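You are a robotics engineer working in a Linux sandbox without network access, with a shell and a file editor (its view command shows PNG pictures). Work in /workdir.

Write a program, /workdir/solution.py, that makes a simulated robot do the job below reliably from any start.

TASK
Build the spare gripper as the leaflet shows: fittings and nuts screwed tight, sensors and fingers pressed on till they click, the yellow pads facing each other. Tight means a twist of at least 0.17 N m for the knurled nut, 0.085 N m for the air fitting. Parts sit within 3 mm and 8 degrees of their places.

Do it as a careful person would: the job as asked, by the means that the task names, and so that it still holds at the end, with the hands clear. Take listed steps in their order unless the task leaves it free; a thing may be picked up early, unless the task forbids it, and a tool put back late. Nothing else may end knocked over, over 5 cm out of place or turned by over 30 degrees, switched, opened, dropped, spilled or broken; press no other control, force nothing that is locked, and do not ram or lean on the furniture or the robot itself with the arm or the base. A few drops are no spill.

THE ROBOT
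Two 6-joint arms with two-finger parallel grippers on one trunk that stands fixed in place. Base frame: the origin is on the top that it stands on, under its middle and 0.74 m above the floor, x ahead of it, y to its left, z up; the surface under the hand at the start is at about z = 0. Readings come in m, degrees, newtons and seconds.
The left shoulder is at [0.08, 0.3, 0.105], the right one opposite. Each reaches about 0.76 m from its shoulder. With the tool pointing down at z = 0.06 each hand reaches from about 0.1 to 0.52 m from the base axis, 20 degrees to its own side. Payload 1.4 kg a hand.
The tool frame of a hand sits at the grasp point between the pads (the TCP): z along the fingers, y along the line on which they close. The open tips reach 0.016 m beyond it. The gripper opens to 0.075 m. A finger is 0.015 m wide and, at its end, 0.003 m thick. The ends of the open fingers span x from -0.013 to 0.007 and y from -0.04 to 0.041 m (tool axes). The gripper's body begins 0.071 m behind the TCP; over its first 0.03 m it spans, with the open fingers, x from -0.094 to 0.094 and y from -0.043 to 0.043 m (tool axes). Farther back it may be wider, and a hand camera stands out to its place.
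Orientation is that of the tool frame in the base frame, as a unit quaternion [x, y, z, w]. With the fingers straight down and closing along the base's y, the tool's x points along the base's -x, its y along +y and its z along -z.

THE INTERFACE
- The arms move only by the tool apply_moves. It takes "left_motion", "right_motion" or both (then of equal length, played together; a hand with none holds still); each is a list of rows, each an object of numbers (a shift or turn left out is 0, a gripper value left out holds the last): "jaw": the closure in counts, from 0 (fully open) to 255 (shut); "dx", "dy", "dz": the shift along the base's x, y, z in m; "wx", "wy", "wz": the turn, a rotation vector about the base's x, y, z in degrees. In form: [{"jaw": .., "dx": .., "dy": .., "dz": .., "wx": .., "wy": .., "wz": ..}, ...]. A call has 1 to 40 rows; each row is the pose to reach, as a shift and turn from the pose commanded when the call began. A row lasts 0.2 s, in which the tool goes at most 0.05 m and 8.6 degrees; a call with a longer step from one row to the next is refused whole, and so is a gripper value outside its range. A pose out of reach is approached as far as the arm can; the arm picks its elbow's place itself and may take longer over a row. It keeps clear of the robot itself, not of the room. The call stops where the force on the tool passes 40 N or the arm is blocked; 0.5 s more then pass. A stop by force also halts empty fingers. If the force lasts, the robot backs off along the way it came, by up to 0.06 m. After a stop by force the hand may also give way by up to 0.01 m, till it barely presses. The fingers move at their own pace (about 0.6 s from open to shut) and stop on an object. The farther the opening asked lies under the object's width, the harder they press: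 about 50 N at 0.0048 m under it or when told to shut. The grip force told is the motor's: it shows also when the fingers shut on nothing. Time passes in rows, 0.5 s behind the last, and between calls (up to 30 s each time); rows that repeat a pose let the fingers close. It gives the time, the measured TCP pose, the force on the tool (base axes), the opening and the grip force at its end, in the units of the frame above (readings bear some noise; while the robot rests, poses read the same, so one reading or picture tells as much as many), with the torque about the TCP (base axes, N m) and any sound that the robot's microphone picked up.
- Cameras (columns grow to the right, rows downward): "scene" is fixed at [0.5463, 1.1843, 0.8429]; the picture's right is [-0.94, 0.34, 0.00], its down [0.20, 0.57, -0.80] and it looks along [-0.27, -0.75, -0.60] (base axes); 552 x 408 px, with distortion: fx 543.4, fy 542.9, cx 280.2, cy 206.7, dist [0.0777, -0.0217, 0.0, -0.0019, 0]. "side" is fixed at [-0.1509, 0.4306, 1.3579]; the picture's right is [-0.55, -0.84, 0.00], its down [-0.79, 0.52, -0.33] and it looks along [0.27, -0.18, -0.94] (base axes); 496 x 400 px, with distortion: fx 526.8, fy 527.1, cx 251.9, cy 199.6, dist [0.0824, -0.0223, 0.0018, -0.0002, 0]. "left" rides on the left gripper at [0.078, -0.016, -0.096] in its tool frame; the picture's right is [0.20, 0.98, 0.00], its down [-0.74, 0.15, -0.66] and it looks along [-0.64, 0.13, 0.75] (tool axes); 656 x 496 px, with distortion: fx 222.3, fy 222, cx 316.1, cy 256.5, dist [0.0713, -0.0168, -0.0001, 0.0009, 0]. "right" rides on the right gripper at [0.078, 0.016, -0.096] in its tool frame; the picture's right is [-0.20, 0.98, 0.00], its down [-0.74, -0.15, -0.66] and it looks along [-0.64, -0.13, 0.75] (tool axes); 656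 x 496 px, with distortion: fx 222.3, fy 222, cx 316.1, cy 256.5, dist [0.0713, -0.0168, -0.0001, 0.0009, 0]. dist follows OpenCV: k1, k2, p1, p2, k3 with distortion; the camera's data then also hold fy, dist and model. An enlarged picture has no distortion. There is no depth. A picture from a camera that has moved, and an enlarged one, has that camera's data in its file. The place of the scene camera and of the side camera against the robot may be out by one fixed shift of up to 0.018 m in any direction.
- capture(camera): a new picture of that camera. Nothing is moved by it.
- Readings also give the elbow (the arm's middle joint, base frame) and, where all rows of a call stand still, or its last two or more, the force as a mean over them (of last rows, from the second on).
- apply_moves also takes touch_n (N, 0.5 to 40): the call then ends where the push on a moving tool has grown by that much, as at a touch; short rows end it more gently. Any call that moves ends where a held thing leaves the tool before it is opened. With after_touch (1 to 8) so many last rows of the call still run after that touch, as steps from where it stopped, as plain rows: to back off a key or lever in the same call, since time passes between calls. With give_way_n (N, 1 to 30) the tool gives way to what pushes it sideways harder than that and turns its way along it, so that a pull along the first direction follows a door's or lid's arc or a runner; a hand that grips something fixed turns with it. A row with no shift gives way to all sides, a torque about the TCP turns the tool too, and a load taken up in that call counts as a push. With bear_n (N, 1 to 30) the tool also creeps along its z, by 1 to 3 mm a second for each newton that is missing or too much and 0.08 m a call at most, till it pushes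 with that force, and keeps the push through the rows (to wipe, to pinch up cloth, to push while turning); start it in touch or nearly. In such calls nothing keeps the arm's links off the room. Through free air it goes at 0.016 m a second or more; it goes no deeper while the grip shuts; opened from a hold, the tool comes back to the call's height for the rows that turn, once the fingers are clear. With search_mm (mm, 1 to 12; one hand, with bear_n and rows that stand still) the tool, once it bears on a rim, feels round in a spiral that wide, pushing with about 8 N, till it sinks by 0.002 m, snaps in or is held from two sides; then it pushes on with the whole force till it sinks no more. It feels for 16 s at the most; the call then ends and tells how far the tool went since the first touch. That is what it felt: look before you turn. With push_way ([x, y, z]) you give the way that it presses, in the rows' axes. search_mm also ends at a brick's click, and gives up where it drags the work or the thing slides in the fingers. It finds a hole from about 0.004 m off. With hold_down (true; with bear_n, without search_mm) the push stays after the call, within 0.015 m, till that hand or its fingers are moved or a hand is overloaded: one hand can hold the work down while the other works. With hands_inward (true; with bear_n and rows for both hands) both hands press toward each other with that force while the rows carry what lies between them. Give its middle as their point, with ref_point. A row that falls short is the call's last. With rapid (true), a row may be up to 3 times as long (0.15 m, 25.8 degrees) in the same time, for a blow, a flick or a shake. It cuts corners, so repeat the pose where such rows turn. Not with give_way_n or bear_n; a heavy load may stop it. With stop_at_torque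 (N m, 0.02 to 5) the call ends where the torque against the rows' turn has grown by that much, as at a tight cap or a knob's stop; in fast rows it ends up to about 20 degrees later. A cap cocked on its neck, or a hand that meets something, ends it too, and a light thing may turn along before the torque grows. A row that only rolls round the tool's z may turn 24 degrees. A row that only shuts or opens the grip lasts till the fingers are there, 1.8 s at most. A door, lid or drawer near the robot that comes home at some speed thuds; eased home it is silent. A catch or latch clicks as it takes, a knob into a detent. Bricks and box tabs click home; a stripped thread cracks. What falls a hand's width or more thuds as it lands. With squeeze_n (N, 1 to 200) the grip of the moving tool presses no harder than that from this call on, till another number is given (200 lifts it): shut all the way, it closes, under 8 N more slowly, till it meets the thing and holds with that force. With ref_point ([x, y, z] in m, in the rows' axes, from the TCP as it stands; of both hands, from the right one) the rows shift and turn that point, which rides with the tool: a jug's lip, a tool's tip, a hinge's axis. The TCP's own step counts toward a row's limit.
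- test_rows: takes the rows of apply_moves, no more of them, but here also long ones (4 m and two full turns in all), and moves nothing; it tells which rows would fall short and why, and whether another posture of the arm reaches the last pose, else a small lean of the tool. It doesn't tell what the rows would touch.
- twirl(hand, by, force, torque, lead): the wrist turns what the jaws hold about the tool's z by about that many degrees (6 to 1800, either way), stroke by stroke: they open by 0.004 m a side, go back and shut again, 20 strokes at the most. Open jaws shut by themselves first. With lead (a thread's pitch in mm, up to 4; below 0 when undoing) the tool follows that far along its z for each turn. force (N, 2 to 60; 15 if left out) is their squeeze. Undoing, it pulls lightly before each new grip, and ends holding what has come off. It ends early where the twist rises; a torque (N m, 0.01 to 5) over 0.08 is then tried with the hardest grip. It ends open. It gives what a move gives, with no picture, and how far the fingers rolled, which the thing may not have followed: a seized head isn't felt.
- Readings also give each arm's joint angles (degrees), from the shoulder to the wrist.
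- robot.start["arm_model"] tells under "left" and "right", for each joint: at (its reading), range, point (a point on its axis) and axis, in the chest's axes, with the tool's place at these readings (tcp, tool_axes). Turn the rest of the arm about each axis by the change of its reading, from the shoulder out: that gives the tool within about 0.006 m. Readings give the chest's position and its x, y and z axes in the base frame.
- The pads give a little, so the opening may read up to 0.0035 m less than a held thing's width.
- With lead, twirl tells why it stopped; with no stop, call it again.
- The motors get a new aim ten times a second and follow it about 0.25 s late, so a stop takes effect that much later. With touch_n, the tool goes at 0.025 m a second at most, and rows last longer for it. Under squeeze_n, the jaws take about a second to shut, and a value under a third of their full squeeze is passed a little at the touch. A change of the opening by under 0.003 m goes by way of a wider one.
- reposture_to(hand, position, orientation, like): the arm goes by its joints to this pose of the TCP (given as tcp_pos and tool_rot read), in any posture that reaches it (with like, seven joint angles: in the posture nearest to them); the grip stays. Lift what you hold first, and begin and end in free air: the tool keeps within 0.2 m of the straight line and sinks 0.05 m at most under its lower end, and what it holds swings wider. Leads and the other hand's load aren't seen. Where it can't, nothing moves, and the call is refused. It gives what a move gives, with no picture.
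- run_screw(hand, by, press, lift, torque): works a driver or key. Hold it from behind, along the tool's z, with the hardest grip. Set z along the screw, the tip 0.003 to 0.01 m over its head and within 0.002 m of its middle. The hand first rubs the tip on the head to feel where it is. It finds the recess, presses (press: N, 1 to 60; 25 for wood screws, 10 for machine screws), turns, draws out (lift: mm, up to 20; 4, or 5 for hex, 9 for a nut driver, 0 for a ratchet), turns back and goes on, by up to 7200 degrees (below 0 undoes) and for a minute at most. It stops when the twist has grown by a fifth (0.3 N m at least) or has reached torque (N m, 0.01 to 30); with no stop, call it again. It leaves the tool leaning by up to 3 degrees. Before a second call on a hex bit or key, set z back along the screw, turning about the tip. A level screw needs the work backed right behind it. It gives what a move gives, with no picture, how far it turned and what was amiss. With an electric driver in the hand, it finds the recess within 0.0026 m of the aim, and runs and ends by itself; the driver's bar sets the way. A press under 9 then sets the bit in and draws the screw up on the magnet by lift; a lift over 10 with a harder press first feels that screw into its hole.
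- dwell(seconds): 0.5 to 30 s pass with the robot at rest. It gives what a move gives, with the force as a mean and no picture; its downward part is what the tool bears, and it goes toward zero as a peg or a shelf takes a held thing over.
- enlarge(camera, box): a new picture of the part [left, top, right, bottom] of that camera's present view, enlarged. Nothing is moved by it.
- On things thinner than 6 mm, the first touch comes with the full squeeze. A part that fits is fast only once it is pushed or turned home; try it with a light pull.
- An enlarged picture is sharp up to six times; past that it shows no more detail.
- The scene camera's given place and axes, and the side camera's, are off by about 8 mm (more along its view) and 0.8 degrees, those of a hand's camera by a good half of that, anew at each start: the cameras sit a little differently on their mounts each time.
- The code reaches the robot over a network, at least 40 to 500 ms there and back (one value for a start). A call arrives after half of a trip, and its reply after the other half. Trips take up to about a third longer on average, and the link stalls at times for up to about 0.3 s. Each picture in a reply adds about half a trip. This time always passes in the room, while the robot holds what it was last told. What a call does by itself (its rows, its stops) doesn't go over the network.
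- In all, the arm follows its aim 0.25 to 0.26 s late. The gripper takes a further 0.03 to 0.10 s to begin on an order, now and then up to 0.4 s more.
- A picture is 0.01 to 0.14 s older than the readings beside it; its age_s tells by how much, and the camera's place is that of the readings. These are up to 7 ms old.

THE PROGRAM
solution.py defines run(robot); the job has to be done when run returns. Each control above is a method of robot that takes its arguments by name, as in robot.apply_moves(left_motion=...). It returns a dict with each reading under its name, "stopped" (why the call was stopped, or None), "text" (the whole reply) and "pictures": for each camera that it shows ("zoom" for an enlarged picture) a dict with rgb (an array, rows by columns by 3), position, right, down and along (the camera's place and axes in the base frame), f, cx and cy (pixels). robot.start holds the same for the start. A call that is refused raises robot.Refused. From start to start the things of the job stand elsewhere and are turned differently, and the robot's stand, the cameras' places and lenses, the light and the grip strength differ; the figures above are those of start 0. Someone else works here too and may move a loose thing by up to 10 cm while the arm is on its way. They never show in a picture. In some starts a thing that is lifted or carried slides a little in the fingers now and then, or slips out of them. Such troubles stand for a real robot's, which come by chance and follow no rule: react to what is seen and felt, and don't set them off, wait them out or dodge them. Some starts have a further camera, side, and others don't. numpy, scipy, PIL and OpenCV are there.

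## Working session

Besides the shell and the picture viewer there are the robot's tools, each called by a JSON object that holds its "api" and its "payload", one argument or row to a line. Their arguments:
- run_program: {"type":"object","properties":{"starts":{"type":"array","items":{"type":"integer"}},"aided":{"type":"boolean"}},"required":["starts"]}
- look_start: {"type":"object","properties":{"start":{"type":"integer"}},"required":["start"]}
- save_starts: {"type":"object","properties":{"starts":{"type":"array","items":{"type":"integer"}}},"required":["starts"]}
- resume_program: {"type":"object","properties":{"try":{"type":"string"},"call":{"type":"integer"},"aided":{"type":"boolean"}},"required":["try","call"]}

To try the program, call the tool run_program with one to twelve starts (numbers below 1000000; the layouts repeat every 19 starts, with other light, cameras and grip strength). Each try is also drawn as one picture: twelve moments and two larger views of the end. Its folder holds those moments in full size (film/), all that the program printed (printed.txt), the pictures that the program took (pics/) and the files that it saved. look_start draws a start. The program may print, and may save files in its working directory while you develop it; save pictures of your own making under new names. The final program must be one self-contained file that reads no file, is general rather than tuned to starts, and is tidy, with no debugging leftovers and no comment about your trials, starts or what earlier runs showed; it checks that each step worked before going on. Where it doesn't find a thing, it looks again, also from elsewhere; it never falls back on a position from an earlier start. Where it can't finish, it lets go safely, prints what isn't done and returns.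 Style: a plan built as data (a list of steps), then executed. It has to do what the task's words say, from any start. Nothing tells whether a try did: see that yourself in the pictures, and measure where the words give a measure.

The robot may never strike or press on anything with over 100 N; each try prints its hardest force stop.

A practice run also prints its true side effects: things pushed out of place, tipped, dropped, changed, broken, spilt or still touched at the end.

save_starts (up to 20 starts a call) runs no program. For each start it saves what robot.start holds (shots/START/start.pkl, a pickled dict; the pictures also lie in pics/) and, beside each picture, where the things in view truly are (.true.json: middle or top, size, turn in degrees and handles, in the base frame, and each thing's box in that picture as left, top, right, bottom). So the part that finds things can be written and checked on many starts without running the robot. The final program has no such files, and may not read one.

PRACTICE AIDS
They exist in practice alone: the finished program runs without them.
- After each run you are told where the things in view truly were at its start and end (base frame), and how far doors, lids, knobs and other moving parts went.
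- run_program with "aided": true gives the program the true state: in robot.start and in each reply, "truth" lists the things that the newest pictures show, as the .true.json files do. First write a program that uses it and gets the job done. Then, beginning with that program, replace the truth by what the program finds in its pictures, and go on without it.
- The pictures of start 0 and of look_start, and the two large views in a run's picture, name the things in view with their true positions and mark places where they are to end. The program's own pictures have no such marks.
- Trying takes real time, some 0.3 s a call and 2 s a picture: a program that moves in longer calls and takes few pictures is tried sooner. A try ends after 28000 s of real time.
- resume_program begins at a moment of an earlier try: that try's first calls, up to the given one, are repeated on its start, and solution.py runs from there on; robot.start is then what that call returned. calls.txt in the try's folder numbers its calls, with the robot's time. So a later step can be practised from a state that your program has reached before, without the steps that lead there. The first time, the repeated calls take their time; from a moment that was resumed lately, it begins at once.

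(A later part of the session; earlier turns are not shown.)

```bash
cd /workdir && cat find.py route.py plan.py debug.py x5.py
```

```text
from room import *

TABLE = (-40, 640, -640, 640)
# Tool poses from which the left hand overlooks its side (x, y, z, yaw, lean); the right hand mirrors them.
SURVEY = [(360, 290, 235, 0, 20), (340, 130, 235, -25, 20), (180, 130, 185, -100, 13), (215, 170, 175, -40, 7),
          (350, 300, 190, 65, 22), (225, 330, 130, 100, 15), (235, 300, 165, 0, 5)]
GROUPS = [("housing", "cover", "holder"), ("nut", "pinion", "fitting"), ("sensor", "finger"), ("rack", "dowel")]


class Finder:
    """Finds the parts in the hand cameras' pictures."""

    def __init__(self, room):
        self.room, self.missing = room, [kind for kind in KINDS.values() for _ in range(kind.count)]
        self.misses, self.clues, self.random = [], [], np.random.default_rng(0)

    def survey(self):
        """The first look at the table."""
        views = []
        for hand in self.room.hands:
            for index, (x, y, z, yaw, lean) in enumerate(SURVEY):
                hand.swing([upright((x, y * hand.sign, z), yaw * hand.sign, lean)], opening=OPEN)
                if not index:
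                    hand.find_camera()
                views.append(hand.look())
            hand.table = table_colour(views[-len(SURVEY):])
        self.calibrate(views)
        self.take_stock(views, TABLE)
        self.missing = [kind for kind in self.missing if kind.name != "holder"]

    def calibrate(self, views):
        """Learns the arms' errors from the parts of striking colour, which even a single view shows well."""
        marks = {}
        for names in (("cover",), ("sensor",), ("nut", "pinion"), ("fitting",)):
            found = [c for view in views for kind in map(KINDS.get, names)
                     for c in spot(kind, kind.stances[:1], [view.hand.place(view)], TABLE, marks, 3, 3.0) if c.worth > 0.55]
            for candidate in sorted(found, key=lambda c: -c.worth):
                sighting = candidate.sightings[0]
                view = sighting.view.hand.place(sighting.view)
                at = view.pose @ sighting.relative
                apart = {part: np.linalg.norm(part.at[:2, 3] - at[:2, 3]) for part in marks}
                alike = sorted((part for part in marks if part.kind is candidate.kind), key=apart.get)
                known = next((part for part in alike if view not in marks[part] and part.learn(sighting, 20)), None)
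                if known:
                    marks[known].append(view)
                elif len(alike) < candidate.kind.count and candidate.worth > 0.6 and min(apart.values(), default=99) > 25:
                    part = Part(candidate.kind, self.room.calibration)
                    part.put(at, candidate.stance)
                    part.learn(sighting)
                    marks[part] = [view]

    def take_stock(self, views, area, dropped=None):
        """Adds the missing parts that the views show: first those that clearly stand upright, then the others."""
        for least, fallen in ((0.58, False), (0.48, True)):
            for names in GROUPS:
                for view in views:
                    view.hand.place(view)
                found = [c for kind in set(self.missing) if kind.name in names
                         for c in spot(kind, kind.stances if fallen or kind is dropped else kind.stances[:1], views, area,
                                       self.room.parts, self.missing.count(kind) + (12 if kind.name == "dowel" else 3))]
                for candidate in found:
                    candidate.worth -= 0.07 * (candidate.stance is not candidate.kind.stances[0] and candidate.kind is not dropped)
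                    candidate.worth -= 0.1 * sum(name == candidate.kind.name and np.linalg.norm(place - candidate.middle) < 15
                                                 for name, place in self.misses)
                for candidate in sorted(found, key=lambda c: -c.worth):
                    if candidate.worth > least and candidate.kind in self.missing and not any(map(candidate.clashes, self.room.parts)):
                        self.add(candidate)
        self.room.clutter.carve([view.hand.place(view) for view in views], self.room.parts)

    def add(self, candidate):
        room = self.room
        part = Part(candidate.kind, room.calibration, candidate.worth)
        part.put(candidate.at, candidate.stance, (6, 6, 10))
        for sighting in candidate.sightings:
            if sighting.worth > 0.5 and sighting.seen > 0.7:
                part.learn(sighting, 20)
        room.parts.append(part)
        self.missing.remove(part.kind)
        say("found", part.kind.name, part.kind.stances.index(part.stance), part.middle, round(yaw_of(part.at)), round(part.worth, 2), true_gap(part))
        if part.stance is KINDS["cover"].stances[0] and not room.all(REST.name):
            rest = Part(REST, room.calibration)
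            rest.put(part.at, REST.stances[0], (0, 0, 0))
            room.parts.append(rest)

    def forget(self, part, place):
        """Counts a part as missing near a place; what was taken for it is clutter till the table is seen there."""
        self.missing.append(part.kind)
        self.clues.append((part.kind, place, part not in self.room.parts))
        if part in self.room.parts:
            self.room.parts.remove(part)
            self.room.clutter.heights[self.room.clutter.under(part)] = 30
            self.misses.append((part.kind.name, part.middle))

    def require(self, *names):
        """Makes sure that the lost parts are found again, and that a part of each of these kinds is known."""
        while self.clues:
            if self.clues[0][0] in self.missing:
                self.search(*self.clues[0])
            self.clues.pop(0)
        for name in names:
            if not self.room.all(name):
                self.search(next(kind for kind in self.missing if kind.name == name))

    def search(self, kind, near=None, dropped=False):
        """Looks for a missing part from new places: round a point if one is given, then all over the table."""
        rounds = [] if near is None else [(near[0] + np.array([-r, r]), near[1] + np.array([-r, r]), count)
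                                          for r, count in ((125, 4), (230, 7))]
        before = self.missing.count(kind)
        for xs, ys, count in rounds + [(TABLE[:2], TABLE[2:], 14)] * 3:
            area = (*np.clip(xs, *TABLE[:2]), *np.clip(ys, *TABLE[2:]))
            self.take_stock(self.overlook(area, count), area, kind if dropped else None)
            if self.missing.count(kind) < before:
                return
            if count > 4:
                self.misses.clear()
        raise Hopeless(f"the {kind.name} can't be found")

    def overlook(self, area, count):
        """Views that together show an area well, each part of it from several sides."""
        room, options, views = self.room, [], []
        cells = np.mgrid[area[0]:area[1]:20j, area[2]:area[3]:30j, 15:16].reshape(3, -1).T
        need = 1.0 * (room.clutter.distance(cells + 60 * Z) > 0) + 0.3
        for hand in room.hands:
            polars = self.random.uniform((-115, 110, 100, -28, 0, -70), (115, 380, 240, 0, 0, 70), (300, 6))
            tools = np.array([hand.chain.tool(polar) for polar in polars])
            tools = tools[hand.margin(tools) > 4]
            for tool in tools[np.minimum(*room.clearance(hand, tools, OPEN)) > 30]:
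                hand.lens.pose = tool @ hand.mount()
                pixels, depth = hand.lens.project(cells), np.linalg.norm(cells - hand.lens.pose[:3, 3], axis=1)
                shown = ((pixels > np.add(WIDE[:2], 25)) & (pixels < np.subtract(WIDE[2:], 25))).all(1)
                shown &= ~claw_shape(OPEN).hides(hand.mount()[:3, 3], carry(inv(tool), cells), 6)
                options.append((hand, tool, shown * np.minimum(280 / depth, 1) ** 2))
        chosen = []
        for _ in range(count):
            apart = lambda tool: min([np.linalg.norm(gap(tool, other)[:3]) for _, other in chosen] + [110])
            hand, tool, shown = max(options, key=lambda option: option[2] @ need * apart(option[1]))
            chosen.append((hand, tool))
            need = need * (1 - 0.7 * shown)
        for hand, tool in sorted(chosen, key=lambda choice: (choice[0].sign, choice[0].chain.polar(choice[1])[0])):
            room.park(room.other(hand))
            with suppress(Blocked):
                room.travel(hand, tool, None if hand.hold else OPEN)
                views.append(hand.look())
                note("over", views[-1])
        return views
from find import *

LEANS = np.array([0, 7, -7, 15, -15, 25, -25, 35, -35, 45, -45, 90, -90])
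TIPS = np.array([(4, 0, 15.5, 1), (-4, 0, 15.5, 1), (6.5, 0, 12.8, 1)])  # corners of the fingertips in the tool's frame
RELAY = 25.0  # the cost of setting a part down on the way


class Grip:
    """How a kind of part is held: the point between the pads, its width there and the yaws that suit it."""

    def __init__(self, point, width, yaws=range(0, 360, 15), alike=True):
        self.point, self.width, self.alike, self.opening = point, width, alike, min(width + 16, OPEN)
        self.yaws = np.array(yaws)
        self.tools = np.array([[upright(point, yaw, lean) @ pose(-10 * Z) for yaw in yaws] for lean in LEANS])

    def on(self, at):
        """The tool poses on a part at a pose, raised a little where the fingertips would touch the table."""
        tools = at @ self.tools
        tools[..., 2, 3] += (1.5 - (tools[..., 2, :] @ TIPS.T).min(-1)).clip(0, 4)
        return tools

    def merged(self, costs):
        """Costs by hand, lean and yaw, without the yaw where the part is alike at all of them."""
        return costs.min(-1, keepdims=True) if self.alike else costs


GRIPS = {"fitting": Grip((0, 0, 19), 18), "pinion": Grip((0, 0, 20), 13.8), "dowel": Grip((0, 0, 24), 10),
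         "nut": Grip((0, 0, 14), 24), "sensor": Grip((0, 0, 28), 16), "cover": Grip((0, 0, 7), 56, (0, 180)),
         "rack": Grip((-26, 0, 30), 9, (0, 90, 180, 270), alike=False),
         "finger": Grip((0, 7.85, 30), 21.5, (0, 180), alike=False)}


def grasp_costs(room, kind, at, rise, opening, skip=None, leans=90):
    """By hand, lean and yaw: how awkward it is to hold a part at a pose and to lift it straight up by rise."""
    tools = GRIPS[kind.name].on(at)
    costs = np.full((2,) + tools.shape[:2], np.inf)
    for hand, cost in zip(room.hands, costs):
        margin = np.minimum(hand.margin(tools), hand.margin(pose(Z * rise) @ tools))
        slant = np.degrees(np.arccos(-tools[..., 2, 2].clip(-1, 1)))
        fair = (margin > 0.5) & (slant < 50) & (np.abs(LEANS)[:, None] <= leans) & (np.abs(tools[..., 2, 1]) < 0.3)
        if fair.any():
            clear, height = room.clearance(hand, tools[fair], opening, skip)
            bearing, roll = hand.chain.posture(tools[fair])[0][:, (0, 5)].T
            cost[fair] = (0.25 * slant[fair] + 20 * np.abs(tools[fair][:, 2, 1]) + 0.1 * (-hand.sign * bearing - 60).clip(0)
                          + 0.3 * (10 - margin[fair]).clip(0) + 0.01 * np.abs(roll) + (np.abs(roll) - 105).clip(0)
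                          + 0.06 * (14 - clear).clip(0) ** 2 + np.where(clear < 0, 40, 0)
                          + np.where((clear < -12) | (height < 0), np.inf, 0))
        cost += room.aversion(hand, tools)
    return costs


def site_costs(room, step):
    """The same for a part on its way into the assembly; a screw wants room to be turned clockwise."""
    kind = KINDS[step.kind]
    costs = grasp_costs(room, kind, room.housing.at @ step.site, step.entry + 4, GRIPS[kind.name].width + step.play,
                        leans=0 if step.thread else 25)
    if step.thread:
        free = np.cumprod([np.roll(costs < 40, i, -1) for i in range(1, 9)], 0).sum(0)
        costs = costs + 1.5 * (8 - free) + np.where(free < 2, 30, 0)
    return costs


def free_rests(room, part):
    """Poses in which the part could be set down: open spots for either hand and for both, at several turns."""
    spots = np.mgrid[130:400:15, -360:361:15, 10:11].reshape(3, -1).T.astype(float)
    space = room.distance(spots, part) - part.kind.reach
    merit = np.minimum(space, 55) - 0.05 * np.abs(spots[:, 0] - 250) - 100 * (space < 6)
    chosen = []
    for lane in (-220, -60, 60, 220):
        best = np.argmax(merit - 0.12 * np.abs(spots[:, 1] - lane))
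        chosen += [spots[best]] * int(space[best] > 6)
        merit[np.linalg.norm(spots - spots[best], axis=1) < 60] -= 30
    stances = [min((s for s in part.kind.stances if s.upright), key=lambda s: s.rest[2, 3])] + ([] if part.stance.upright else
                                        [s for s in part.kind.stances if abs(s.rest[2, 2]) < 0.5])
    return [(flat(x, y, 0, yaw) @ pose(-carry(stance.rest, part.kind.middle) * (1, 1, 0)) @ stance.rest, stance)
            for x, y, _ in chosen for stance in stances
            for yaw in range(0, part.kind.period or 360, 45) if not (yaw and stance.upright and part.kind.period < 90)]


Route = namedtuple("Route", "cost hand grasp goal stance")


def plan_route(room, part, step):
    route = best_route(room, part, step)
    if np.isinf(route.cost):
        raise Lost(part)
    return route


def best_route(room, part, step):
    """The next carry that brings a part nearer to its site.

    It gives the hand, the tool's pose on the part, and the part's goal: on the table in a stance, else in the housing.
    """
    grip = GRIPS[part.kind.name]
    here = grasp_costs(room, part.kind, part.at, 10, grip.opening, part)
    for hand, cost in zip(room.hands, here):
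        cost -= 5 * near(grip.on(part.at), hand.tool, 70, 9)
    if part.stance.upright and part.kind.period:
        here[..., grip.yaws % min(part.kind.period, 90) > 0] = np.inf
    ends = [(step.site, None, site_costs(room, step))]
    onward = np.array([0.0])
    if (grip.merged(here) + grip.merged(ends[0][2])).min() > RELAY:
        ends += [(at, stance, grasp_costs(room, part.kind, at, 10, grip.opening, part)) for at, stance in free_rests(room, part)]
        onward = np.r_[0, np.full(len(ends) - 1, np.inf)]
    costs = np.array([grip.merged(cost) for _, _, cost in ends])
    for _ in range(3):
        held = (costs + onward[:, None, None, None]).min(0)
        onward[1:] = RELAY + (costs[1:] + held).min((1, 2, 3))
    totals = costs + onward[:, None, None, None] + grip.merged(here)
    end, side, lean, yaw = np.unravel_index(totals.argmin(), totals.shape)
    goal, stance, there = ends[end]
    first, last = (here[side, lean].argmin(), there[side, lean].argmin()) if grip.alike else (yaw, yaw)
    return Route(totals.min(), room.hands[side], inv(part.at) @ grip.on(part.at)[lean, first],
                 goal @ grip.tools[lean, last] @ inv(grip.tools[lean, first]), stance)
from route import *


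class Thread(NamedTuple):
    length: float
    pitch: float
    twist: float  # N m at which it is tight


class Step(NamedTuple):
    name: str
    kind: str
    site: np.ndarray  # the part's pose in the housing
    entry: float  # how far above its site the part first meets the assembly
    thread: Thread = None
    click: bool = False
    slides: bool = False  # whether it stays free to slide along the housing

    @property
    def rest(self):
        """How far above its site the part gets without being screwed or pressed."""
        return self.thread.length if self.thread else 4.0 * self.click

    @property
    def play(self):
        """How much wider than the part the fingers open at its site."""
        return 12 if self.thread else 9


FITTING, NUT = Thread(4.0, 1.337, 0.085), Thread(6.0, 1.0, 0.17)
HALF_TURN = flat(0, 0, 0, 180)
PLAN = [
    Step("first air fitting", "fitting", flat(25, -53.9, -8), 8.2, FITTING),
    Step("second air fitting", "fitting", flat(-25, -53.9, -8), 8.2, FITTING),
    Step("pinion", "pinion", flat(0, 0, -12), 19),
    Step("first toothed jaw", "rack", flat(-10, -17.2, -12), 12, slides=True),
    Step("second toothed jaw", "rack", HALF_TURN @ flat(-10, -17.2, -12), 12, slides=True),
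    Step("first dowel pin", "dowel", flat(71.15, -18, -12), 12),
    Step("second dowel pin", "dowel", flat(-71.15, 18, -12), 12),
    Step("cover", "cover", flat(0, 0, 0), 24),
    Step("first knurled nut", "nut", flat(71.2, 14.1, 8), 13.4, NUT),
    Step("second knurled nut", "nut", flat(-71.2, -14.1, 8), 13.4, NUT),
    Step("first sensor", "sensor", flat(25, 52.2, -18), 18.1, click=True),
    Step("second sensor", "sensor", flat(-25, 52.2, -18), 18.1, click=True),
    Step("first finger", "finger", flat(-34.8, -7.9, 10), 14, click=True, slides=True),
    Step("second finger", "finger", HALF_TURN @ flat(-34.8, -7.9, 10), 14, click=True, slides=True),
]
import pickle, sys, time, copy, os
np.set_printoptions(precision=2,suppress=True,linewidth=200)
class Counted:
    def __init__(s,robot): s.__dict__.update(robot=robot,n=0,start=robot.start,Refused=robot.Refused,t=0,truth=robot.start.get('truth'),truths=[robot.start.get('truth') or []])
    def __getattr__(s,name):
        f=getattr(s.robot,name)
        def call(**kw):
            try: r=f(**kw)
            finally: s.n+=1
            s.t=r.get('time_s',s.t)
            if r.get('truth'): s.truth=r['truth']; s.truths[1:]=[r['truth']]
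            return r
        return call
SHAPES={k:v.shape for k,v in KINDS.items()}
ROBOT=None; NOTE=[0]
def say(*a): print(f'[{ROBOT.n} {ROBOT.t:.0f}s]',*a,file=open('log.txt','a'),flush=True)
def note(tag,view,shape=None,at=None,match=None,**kw):
    if ROBOT is None: return
    NOTE[0]+=1; name=f'n{ROBOT.n:04d}_{tag}'
    kind=[k for k,v in SHAPES.items() if v is shape]
    d=dict(pose=view.pose,focal=view.focal,centre=view.centre,dist=view.dist,png=cv2.imencode('.jpg',view.rgb,[1,93])[1],kind=kind[0] if kind else None,sh=None if kind or shape is None else shape.__dict__,at=at,match=match,tool=getattr(view,'tool',None),width=getattr(view,'width',None),side=getattr(getattr(view,'hand',None),'side',None),**kw)
    pickle.dump(d,open(name+'.pkl','wb'))
def extra(reply):
    keys=('time_s','left_','right_','chest'); return ' | '.join(l for l in reply['text'].split('\n') if not l.startswith(keys) and 'joints allow' not in l)
def state(h,tag=''):
    say(tag,'p',h.tool[:3,3],'lag',gap(h.read,h.aim)[:3].round(1),'f',h.force,'tq',h.torque,f'w {h.width:.1f} g {h.squeeze:.0f}',extra(h.reply))
NAMES={'gripper housing':'housing','pinion':'pinion','gripper cover':'cover','toothed jaw':'rack','dowel pin':'dowel','gripper finger':'finger','knurled nut':'nut','air fitting':'fitting','jaw sensor':'sensor','pin holder':'holder'}
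def true_things(truth=None):
    out={}
    for t in truth or ROBOT.truth:
        if t['name'] in NAMES:
            k=NAMES[t['name']]; at=flat(t['centre'][0]*1000,t['centre'][1]*1000,t['foot_top_z'][0]*1000,t['yaw'])
            out.setdefault(k,[]).append(at@flat(0,2.5,TOP) if k=='housing' else at)
    return out
class Pk(pickle.Pickler):
    def persistent_id(s,o):
        if isinstance(o,Counted): return ('robot',)
        if isinstance(o,type) and globals().get(o.__name__) is o and o.__module__ in ('<run_path>','__main__'): return ('cls',o.__name__)
        if isinstance(o,Kind) and (KINDS.get(o.name) is o or o is REST): return ('kind',o.name)
        if isinstance(o,Stance): return next((('stance',k.name,i) for k in KINDS.values() for i,st in enumerate(k.stances) if st is o),None)
        if isinstance(o,Shape):
            for k,v in SHAPES.items():
                if v is o: return ('shape',k)
        if type(o).__name__=='function' and '<locals>' in o.__qualname__: return ('none',)
class Up(pickle.Unpickler):
    def persistent_load(s,p): return ROBOT if p[0]=='robot' else globals()[p[1]] if p[0]=='cls' else SHAPES[p[1]] if p[0]=='shape' else KINDS.get(p[1],REST) if p[0]=='kind' else KINDS[p[1]].stances[p[2]] if p[0]=='stance' else None
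def checkpoint(obj,tag):
    Pk(open(f'ck_{tag}.pk','wb')).dump((ROBOT.n,obj)); say('CHECKPOINT',tag)
def restore(path):
    ROBOT.n,obj=Up(open('/workdir/runs/'+path,'rb')).load(); return obj
def begin(robot):
    global ROBOT
    ROBOT=Counted(robot); return ROBOT

import traceback
def P_(t): return flat(t['centre'][0]*1000,t['centre'][1]*1000,t['foot_top_z'][0]*1000,t['yaw'])
def true_gap(part):
    T=[t for tr in ROBOT.truths[-1:]+ROBOT.truths[:1] for t in tr if NAMES.get(t['name'])==part.kind.name]
    if not T: return ''
    t=min(T,key=lambda t:np.linalg.norm(np.multiply(t['centre'],1000)-part.middle)); return f"true {(np.multiply(t['centre'],1000)-part.middle)[:2].round(1)} yaw {t['yaw']} tilt {t['tilt']}"
def truth_of(step):
    T=ROBOT.truth or []; H=[t for t in T if t['name']=='gripper housing']; M=[t for t in T if NAMES.get(t['name'])==step.kind]
    if not H or not M: return ''
    Hh=P_(H[0])@flat(0,2.5,TOP); t=min(M,key=lambda t:np.linalg.norm((inv(Hh)@P_(t))[:3,3]-step.site[:3,3])); r=inv(Hh)@P_(t)
    return f"TRUE {(r[:3,3]-step.site[:3,3]).round(1)} yaw {yaw_of(inv(step.site)@r):.0f} tilt {t['tilt']} H {H[0]['centre'][:2]} {H[0]['yaw']}"
def verdict(robot):
    robot.capture(camera='scene')
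    say('VERDICT',' '.join(f"{s.kind[:3]}{truth_of(s).split(' H ')[0][4:].replace(' yaw ','y').replace(' tilt ','t').replace(' ',',')}" for s in PLAN))
def steps(B,which):
    for i in which:
        step=PLAN[i]; checkpoint(B,str(i)); say('=====',step.name,f'cpu {time.process_time():.0f}')
        try: B.carry_out(step)
        except Exception as e:
            say('FAILED',e,[f'{f.name}:{f.lineno}' for f in traceback.extract_tb(e.__traceback__)]); print('failed',step.name,e); return
    for h in B.room.hands: B.room.park(h)
    say('DONE',f'cpu {time.process_time():.0f}'); print('done'); verdict(ROBOT)
def run(robot):
    robot=begin(robot); B=Builder(robot); B.finder.survey(); steps(B,range(14))
```

```bash
cd /workdir && cat geo.py vis.py arm.py
```

```text
from collections import namedtuple
from contextlib import suppress
from functools import cached_property, lru_cache
from operator import attrgetter
from typing import NamedTuple

import cv2
import numpy as np
from scipy.spatial import ConvexHull, cKDTree
from scipy.spatial.transform import Rotation

X, Y, Z = np.eye(3)


def unit(v):
    return np.asarray(v, float) / max(np.linalg.norm(v), 1e-12)


def turn(vector):
    """Rotation matrix of a rotation vector in degrees."""
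    return cv2.Rodrigues(np.radians(np.asarray(vector, float)))[0]


def angles(rot):
    """Rotation vector in degrees of a rotation matrix."""
    return np.degrees(Rotation.from_matrix(rot[:3, :3]).as_rotvec())


def pose(place=(0, 0, 0), rot=np.eye(3)):
    out = np.eye(4)
    out[:3, :3], out[:3, 3] = rot, place
    return out


def flat(x, y, z=0.0, yaw=0.0):
    return pose((x, y, z), turn(Z * yaw))


def inv(t):
    return pose(-t[:3, :3].T @ t[:3, 3], t[:3, :3].T)


def carry(t, points):
    return np.asarray(points, float) @ t[:3, :3].T + t[:3, 3]


def nudge(t, step):
    """The pose shifted by step[:3] and turned about its own origin by step[3:], in outer axes."""
    return pose(t[:3, 3] + step[:3], turn(step[3:]) @ t[:3, :3])


def gap(a, b):
    """The step that nudges pose b onto pose a."""
    return np.r_[a[:3, 3] - b[:3, 3], angles(a[:3, :3] @ b[:3, :3].T)]


def wrap(angle, period=360):
    return (angle + period / 2) % period - period / 2


def yaw_of(t):
    return np.degrees(np.arctan2(t[1, 0] - t[0, 1], t[0, 0] + t[1, 1]))


def squared(matrix):
    u, _, vt = np.linalg.svd(matrix)
    return u @ vt


def near(tools, tool, distance, angle):
    """Which tool poses are within a distance and an angle of one."""
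    cosine = (np.einsum("...ij,ij", tools[..., :3, :3], tool[:3, :3]) - 1) / 2
    return (np.linalg.norm(tools[..., :3, 3] - tool[:3, 3], axis=-1) < distance) & (cosine > np.cos(np.radians(angle)))
from geo import *


class View:
    """A picture with its camera: pose (camera to world), pinhole and distortion."""

    def __init__(self, picture):
        self.rgb = picture.get("rgb")
        axes = np.array([picture["right"], picture["down"], picture["along"]], float).T
        self.pose = pose(np.array(picture["position"]) * 1000, squared(axes))
        self.focal = np.array([picture["f"], picture.get("fy", picture["f"])])
        self.centre = np.array([picture["cx"], picture["cy"]])
        self.dist = np.array(picture.get("dist", np.zeros(5)), float)
        self._tones = {}

    def project(self, points):
        local = (np.asarray(points, float) - self.pose[:3, 3]) @ self.pose[:3, :3]
        xy = local[..., :2] / np.maximum(local[..., 2:], 1.0)
        r2 = np.minimum((xy ** 2).sum(-1, keepdims=True), 3.5)
        return xy * (1 + self.dist[0] * r2 + self.dist[1] * r2 ** 2) * self.focal + self.centre

    def ray(self, pixels):
        seen = xy = (np.asarray(pixels, float) - self.centre) / self.focal
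        for _ in range(6):
            r2 = np.minimum((xy ** 2).sum(-1, keepdims=True), 3.5)
            xy = seen / (1 + self.dist[0] * r2 + self.dist[1] * r2 ** 2)
        return np.concatenate([xy, np.ones_like(xy[..., :1])], -1) @ self.pose[:3, :3].T

    def hit(self, pixels, height=0.0):
        ray = self.ray(pixels)
        return self.pose[:3, 3] + ray * (height - self.pose[2, 3]) / np.minimum(ray[..., 2:], -1e-3)

    def inside(self, pixels, margin=3):
        rows, columns = self.rgb.shape[:2]
        return ((pixels >= margin) & (pixels < (columns - margin, rows - margin))).all(-1)

    def scale(self, point):
        """Pixels per mm at a point."""
        return self.focal[0] / ((point - self.pose[:3, 3]) @ self.pose[:3, 2])

    @cached_property
    def paints(self):
        return Paints(self, self.hand.table)

    def tones(self, blur=1.0):
        """Log colours in thousandths, so that contrast doesn't depend on the light."""
        if blur not in self._tones:
            smooth = cv2.GaussianBlur(self.rgb.astype(np.float32), (0, 0), blur)
            self._tones[blur] = (1000 * np.log(smooth + 0.3 * np.median(self.rgb[::4, ::4]) + 5)).astype(np.int16)
        return self._tones[blur]


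def sample(image, pixels, border=cv2.BORDER_REPLICATE):
    pixels = np.asarray(pixels, np.float32)
    return cv2.remap(image, pixels[..., 0], pixels[..., 1], cv2.INTER_LINEAR, borderMode=border)


class Shape:
    """A part as the camera sees it: edges, round walls and convex solids that hide what is behind."""

    def __init__(self, step=1.5):
        self.step = step
        self.points, self.tangents = np.zeros((0, 3)), np.zeros((0, 3))
        self.walls, self.solids, self.coat = [], [], "grey"

    def paint(self, coat):
        """Sets the paint of the solids that follow."""
        self.coat = coat
        return self

    def edge(self, points, tangents):
        self.points = np.r_[self.points, points]
        self.tangents = np.r_[self.tangents, np.broadcast_to(tangents, np.shape(points))]
        return self

    def line(self, a, b):
        a, b = np.array(a, float), np.array(b, float)
        count = max(2, int(np.linalg.norm(b - a) / self.step + 0.37))
        return self.edge(a + np.outer((np.arange(count) + 0.5) / count, b - a), unit(b - a))

    def loop(self, corners):
        for a, b in zip(corners, np.roll(corners, 1, 0)):
            self.line(a, b)
        return self

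    def ring(self, radius, z, x=0.0, y=0.0):
        phi = np.linspace(0, 2 * np.pi, max(32, int(2 * np.pi * radius / self.step + 0.37)), endpoint=False)
        c, s = np.cos(phi), np.sin(phi)
        return self.edge(np.c_[x + radius * c, y + radius * s, z + 0 * c], np.c_[-s, c, 0 * c])

    def solid(self, corners):
        hull = ConvexHull(corners)
        self.solids.append((np.array(corners, float), np.unique(hull.equations.round(6), axis=0), self.coat))
        return self

    def block(self, x0, x1, y0, y1, z0, z1, edges=""):
        """A box; edges tells which of its top, bottom and side edges show."""
        plan = [(x0, y0), (x1, y0), (x1, y1), (x0, y1)]
        top, bottom = ([(x, y, z) for x, y in plan] for z in (z1, z0))
        if "t" in edges:
            self.loop(top)
        if "b" in edges:
            self.loop(bottom)
        if "s" in edges:
            for a, b in zip(top, bottom):
                self.line(a, b)
        return self.solid(top + bottom)

    def barrel(self, radius, z0, z1, x=0.0, y=0.0, edges="s"):
        """An upright cylinder; edges as for a block."""
        if "t" in edges:
            self.ring(radius, z1, x, y)
        if "b" in edges:
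            self.ring(radius, z0, x, y)
        if "s" in edges:
            count = max(2, int((z1 - z0) / self.step + 0.37))
            self.walls += [(x, y, z0 + (z1 - z0) * (i + 0.5) / count, radius) for i in range(count)]
        phi = np.linspace(0, 2 * np.pi, 16, endpoint=False)
        return self.solid([(x + radius * np.cos(p), y + radius * np.sin(p), z) for p in phi for z in (z0, z1)])

    def outline(self, eye):
        """All edge points and tangents, with those of the round walls as seen from eye."""
        if not self.walls:
            return self.points, self.tangents
        walls = np.array(self.walls)
        away = eye[:2] - walls[:, :2]
        bearing = np.arctan2(away[:, 1], away[:, 0])
        spread = np.arccos(np.clip(walls[:, 3] / np.linalg.norm(away, axis=1), 0, 1))
        rims = [walls[:, :3] + walls[:, 3:] * np.c_[np.cos(phi), np.sin(phi), 0 * phi]
                for phi in (bearing - spread, bearing + spread)]
        return np.vstack([self.points] + rims), np.r_[self.tangents, np.tile(Z, (2 * len(walls), 1))]

    def join(self, other, at, edges=True):
        """Adds another shape at a pose."""
        if edges:
            self.edge(carry(at, other.points), other.tangents @ at[:3, :3].T)
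        self.walls += [(*carry(at, wall[:3]), wall[3]) for wall in other.walls]
        self.solids += [(carry(at, corners), planes @ inv(at), coat) for corners, planes, coat in other.solids]
        return self

    def corners(self):
        return np.vstack([corners for corners, _, _ in self.solids])

    def distance(self, points, coat=None):
        """About how far each point is from the solids (of one paint); negative inside."""
        return np.min([(points @ planes[:, :3].T + planes[:, 3]).max(1)
                       for _, planes, paint in self.solids if coat in (None, paint)], 0)

    def hides(self, eye, points, grow=-0.25):
        """Which of the points lie behind or in a solid, each grown by so much."""
        hidden = np.zeros(len(points), bool)
        for _, planes, _ in self.solids:
            room = -(planes[:, :3] @ eye + planes[:, 3] - grow)
            rate = (points - eye) @ planes[:, :3].T
            reach = room / np.where(np.abs(rate) < 1e-9, 1e-9, rate)
            enter = np.where(rate < 0, reach, 0).max(1)
            leave = np.where(rate >= 0, reach, 1).min(1)
            hidden |= enter < np.minimum(leave, 1)
        return hidden


class Edges:
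    """The edges of a shape at a pose in one view, with the contrast found across each."""

    def __init__(self, view, shape, at, reach, screens=(), blur=1.0):
        eye = view.pose[:3, 3]
        local_eye = carry(inv(at), eye)
        points, tangents = shape.outline(local_eye)
        world = carry(at, points)
        pixels = view.project(world)
        along = view.project(carry(at, points + 0.1 * tangents)) - pixels
        length = np.linalg.norm(along, axis=1)
        keep = view.inside(pixels) & (length > 0.02 * view.scale(at[:3, 3]))
        keep[keep] = ~shape.hides(local_eye, points[keep])
        for other, where, grow in screens:
            back = inv(where)
            keep[keep] = ~other.hides(carry(back, eye), carry(back, world[keep]), grow)
        self.view, self.keep, self.points, self.pixels = view, keep, points[keep], pixels[keep]
        along = along[keep] / length[keep, None]
        self.normals = along[:, ::-1] * (1, -1)
        self.offsets = np.arange(-reach, reach + 0.01, 0.5 * blur)
        self.contrast = np.zeros((len(along), len(self.offsets)))
        if len(along):
            steps = np.arange(-2, len(self.offsets) + 2) * 0.5 * blur - reach
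            across = self.pixels[:, None] + steps[:, None] * self.normals[:, None]
            tones = sum(sample(view.tones(blur), across + k * blur * along[:, None]) for k in (-1.5, 0, 1.5)) / np.float32(3000)
            rise = np.sqrt(((tones[:, 3:] - tones[:, :-3]) ** 2).mean(-1))
            rise = (rise[:, 1:] + rise[:, :-1]) / 2
            self.peaks(rise)

    def peaks(self, rise):
        """Keeps the local maxima of the contrast, placed to a fraction of a step."""
        left, mid, right = rise[:, :-2], rise[:, 1:-1], rise[:, 2:]
        top = (mid > left) & (mid >= right)
        shift = 0.5 * (right - left) / np.maximum(2 * mid - left - right, 1e-6)
        self.spots = self.offsets[1:-1] + np.where(top, shift, 0) * (self.offsets[1] - self.offsets[0])
        self.contrast = np.where(top, mid ** 2 / (mid ** 2 + 0.05 ** 2), 0)

    def offset(self, at):
        return ((self.view.project(carry(at, self.points)) - self.pixels) * self.normals).sum(1)

    def pull(self, now, width):
        """Where the picture's edges draw each point, and how firmly."""
        weight = self.contrast * np.exp(-0.5 * ((self.spots - now[:, None]) / width) ** 2)
        total = weight.sum(1)
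        return (weight * self.spots).sum(1) / (total + 1e-9), total / (total + 0.3)

    def support(self, at, width=1.2):
        """For each point, how well a clear edge lies on it (0 to 1)."""
        return (self.contrast * np.exp(-0.5 * ((self.spots - self.offset(at)[:, None]) / width) ** 2)).max(1)


def fit(view, shape, start, spread, reach=4.0, screens=(), prior=None):
    """The pose near start whose edges match the picture, with its share of matched edges and its certainty.

    spread holds the expected error of the prior pose (mm and degrees, world axes); reach is the search width in mm.
    """
    prior = start if prior is None else prior
    stiffness = np.diag(1 / np.asarray(spread, float) ** 2)
    at, width = start, max(reach * view.scale(start[:3, 3]) / 2, 1.5)
    while True:
        edges = Edges(view, shape, at, 3 * width + 2, screens, blur=2.0 if width > 8 else 1.0)
        if len(edges.points) < 10:
            return at, 0.0, stiffness
        base = edges.offset(at)
        slopes = np.array([edges.offset(nudge(at, 0.01 * e)) - base for e in np.eye(6)]).T / 0.01
        step, start_gap = np.zeros(6), gap(at, prior)
        for narrow in np.geomspace(1, 0.5, 6):
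            now = slopes @ step
            goal, weight = edges.pull(now, max(width * narrow, 1.0))
            weight = weight / (max(width * narrow, 1.0) ** 2 + 1)
            certainty = slopes.T @ (slopes * weight[:, None]) + stiffness
            step += np.linalg.solve(certainty, slopes.T @ (weight * (goal - now)) - stiffness @ (start_gap + step))
        at = nudge(at, step)
        if width <= 1.5:
            return at, float(edges.support(at).mean()), certainty
        width = max(width / 2, 1.5)


def likely_places(view, shape, at, span, screens, most=2):
    """The level shifts of a pose, by up to span mm, under which the shape's edges line up best with the picture's."""
    edges, middle = Edges(view, shape, at, 2, screens), carry(at, shape.corners().mean(0))
    if len(edges.points) < 10:
        return [at]
    count = int(np.clip(span * view.scale(middle) / 1.5, 2, 12))
    step = span * view.scale(middle) / count
    corner = (edges.pixels.min(0) - (count + 2) * step).clip(0).astype(int)
    right, bottom = (edges.pixels.max(0) + (count + 2) * step).astype(int)
    dx, dy = (cv2.Sobel(view.tones()[corner[1]:bottom, corner[0]:right], cv2.CV_32F, k, 1 - k, scale=0.001)
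              for k in (1, 0))
    xx, xy, yy = (cv2.GaussianBlur(cv2.transform(p, np.ones((1, 3))), (0, 0), 0.5 * step) for p in (dx * dx, dx * dy, dy * dy))
    grain = cv2.merge([xx - yy, 2 * xy]) / (xx + yy + 0.03)[..., None]
    shifts = np.mgrid[-count:count + 1, -count:count + 1].reshape(2, -1).T * step
    pixels, (u, v) = edges.pixels[::len(edges.pixels) // 300 + 1], edges.normals[::len(edges.pixels) // 300 + 1].T
    scores = (sample(grain, pixels - corner + shifts[:, None], cv2.BORDER_CONSTANT) * np.c_[u * u - v * v, 2 * u * v]).sum((1, 2))
    places = []
    for _ in range(most):
        best = shifts[scores.argmax()]
        places.append(pose(view.hit(view.project(middle) + best, middle[2]) - middle) @ at)
        scores[np.linalg.norm(shifts - best, axis=1) < 2.5 * step] = -np.inf
    return places
from geo import *

DOWN = np.diag([-1.0, 1.0, -1.0])
JOINTS = [0, 1, 3, 4, 5, 6]


def upright(place, yaw, lean=0.0):
    """A tool pose that points down, turned by yaw and leaning about the line on which the fingers close."""
    return pose(place, turn(Z * yaw) @ turn(-Y * lean) @ DOWN)


def dot(a, b):
    return (a * b).sum(-1, keepdims=True)


class Chain:
    """An arm's kinematics: a turning foot, three joints in one upright plane, a side joint and a roll."""

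    def __init__(self, model, chest, tool):
        points = (np.array(model["point"])[JOINTS] + chest) * 1000
        wrist = points[5] + tool[:3, 2] * ((points[4] - points[5]) @ tool[:3, 2])
        self.foot, self.wrist = points[0] * (1, 1, 0), carry(inv(tool), wrist) * (1, 0, 1)
        self.shoulder = np.linalg.norm((points[1] - points[0])[:2]), points[1, 2]
        self.upper, self.fore, self.drop = np.linalg.norm(np.diff([*points[1:4], wrist], axis=0), axis=1)
        joints, _, axes = self.posture(tool)
        signs = np.sign(dot(axes, np.array(model["axis"])[JOINTS]))
        self.limits = np.sort(joints[:, None] + signs * (np.array(model["range"]) - np.c_[model["at"]])[JOINTS])
        self.limits[0] = np.clip(self.limits[0], -125, 125)

    def posture(self, tools):
        """The joints' angles, points and axes for tool poses; the angles are nan out of reach."""
        wrist, back = tools[..., :3, 3] + tools[..., :3, :3] @ self.wrist, -tools[..., :3, 2]
        bearing = np.arctan2(wrist[..., 1:2] - self.foot[1], wrist[..., :1] - self.foot[0])
        out, across = X * np.cos(bearing) + Y * np.sin(bearing), Y * np.cos(bearing) - X * np.sin(bearing)
        pitch = np.arctan2(dot(back, out), back[..., 2:])
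        ahead, up = out * np.cos(pitch) - Z * np.sin(pitch), out * np.sin(pitch) + Z * np.cos(pitch)
        shoulder, knuckle = self.foot + out * self.shoulder[0] + Z * self.shoulder[1], wrist + self.drop * up
        span = np.linalg.norm(knuckle - shoulder, axis=-1, keepdims=True)
        cosine = (self.upper ** 2 + span ** 2 - self.fore ** 2) / (2 * self.upper * span)
        upper = np.arctan2(dot(knuckle - shoulder, out), (knuckle - shoulder)[..., 2:]) - np.arccos(cosine.clip(-1, 1))
        elbow = shoulder + self.upper * (out * np.sin(upper) + Z * np.cos(upper))
        fore = np.where(cosine < 1, np.arctan2(dot(knuckle - elbow, out), (knuckle - elbow)[..., 2:]), np.nan)
        roll = np.arctan2(dot(ahead, -tools[..., :3, 1]), dot(ahead, -tools[..., :3, 0]))
        joints = np.concatenate([bearing, upper, fore - upper, pitch - fore, np.arcsin(dot(back, -across).clip(-1, 1)), roll], -1)
        points = np.stack([0 * out + self.foot, shoulder, elbow, knuckle, wrist, wrist], -2)
        return np.degrees(joints), points, np.stack([0 * out + Z, across, across, across, ahead, back], -2)

    def margin(self, tools, offsets=0.0):
        """How many degrees the joints keep from their limits; negative where a pose can't be taken."""
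        joints = self.posture(tools)[0] - offsets
        return np.nan_to_num(np.minimum(joints - self.limits[:, 0], self.limits[:, 1] - joints).min(-1), nan=-99)

    def slopes(self, tool):
        """The tool's step (mm, degrees) for one degree of each joint."""
        _, points, axes = self.posture(tool)
        return np.r_[np.radians(np.cross(axes, tool[:3, 3] - points)).T, axes.T]

    def polar(self, tool):
        """A tool pose as the wrist's bearing and radius, the tool's height, and its pitch, side turn and roll."""
        joints, points, axes = self.posture(tool)
        pitch = np.degrees(np.arctan2(-axes[4, 2], np.cross(axes[4], axes[1])[2]))
        return np.r_[joints[0], np.linalg.norm((points[5] - self.foot)[:2]), tool[2, 3], pitch, joints[4:]]

    def tool(self, polar):
        bearing, radius, height, pitch, side, roll = polar
        rot = turn(Z * bearing) @ turn(Y * pitch) @ turn(X * side) @ turn(Z * roll) @ DOWN
        place = self.foot + turn(Z * bearing) @ X * radius - rot @ self.wrist
        return pose((place[0], place[1], height), rot)

    def sweep(self, start, end, pace=1.0):
        """Tool poses along the arm's natural way between two, at pace 1 as the rows of a move."""
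        a, b = self.polar(start), self.polar(end)
        fine = [self.tool(a + (b - a) * share) for share in np.linspace(0, 1, 5)]
        steps = np.array([gap(after, before) for before, after in zip(fine, fine[1:])])
        count = int(4 * np.linalg.norm((steps / (36, 36, 36, 7.5, 7.5, 7.5)).reshape(-1, 3), axis=1).max() / pace) + 1
        return [self.tool(a + (b - a) * (i + 1) / count) for i in range(count)]
```

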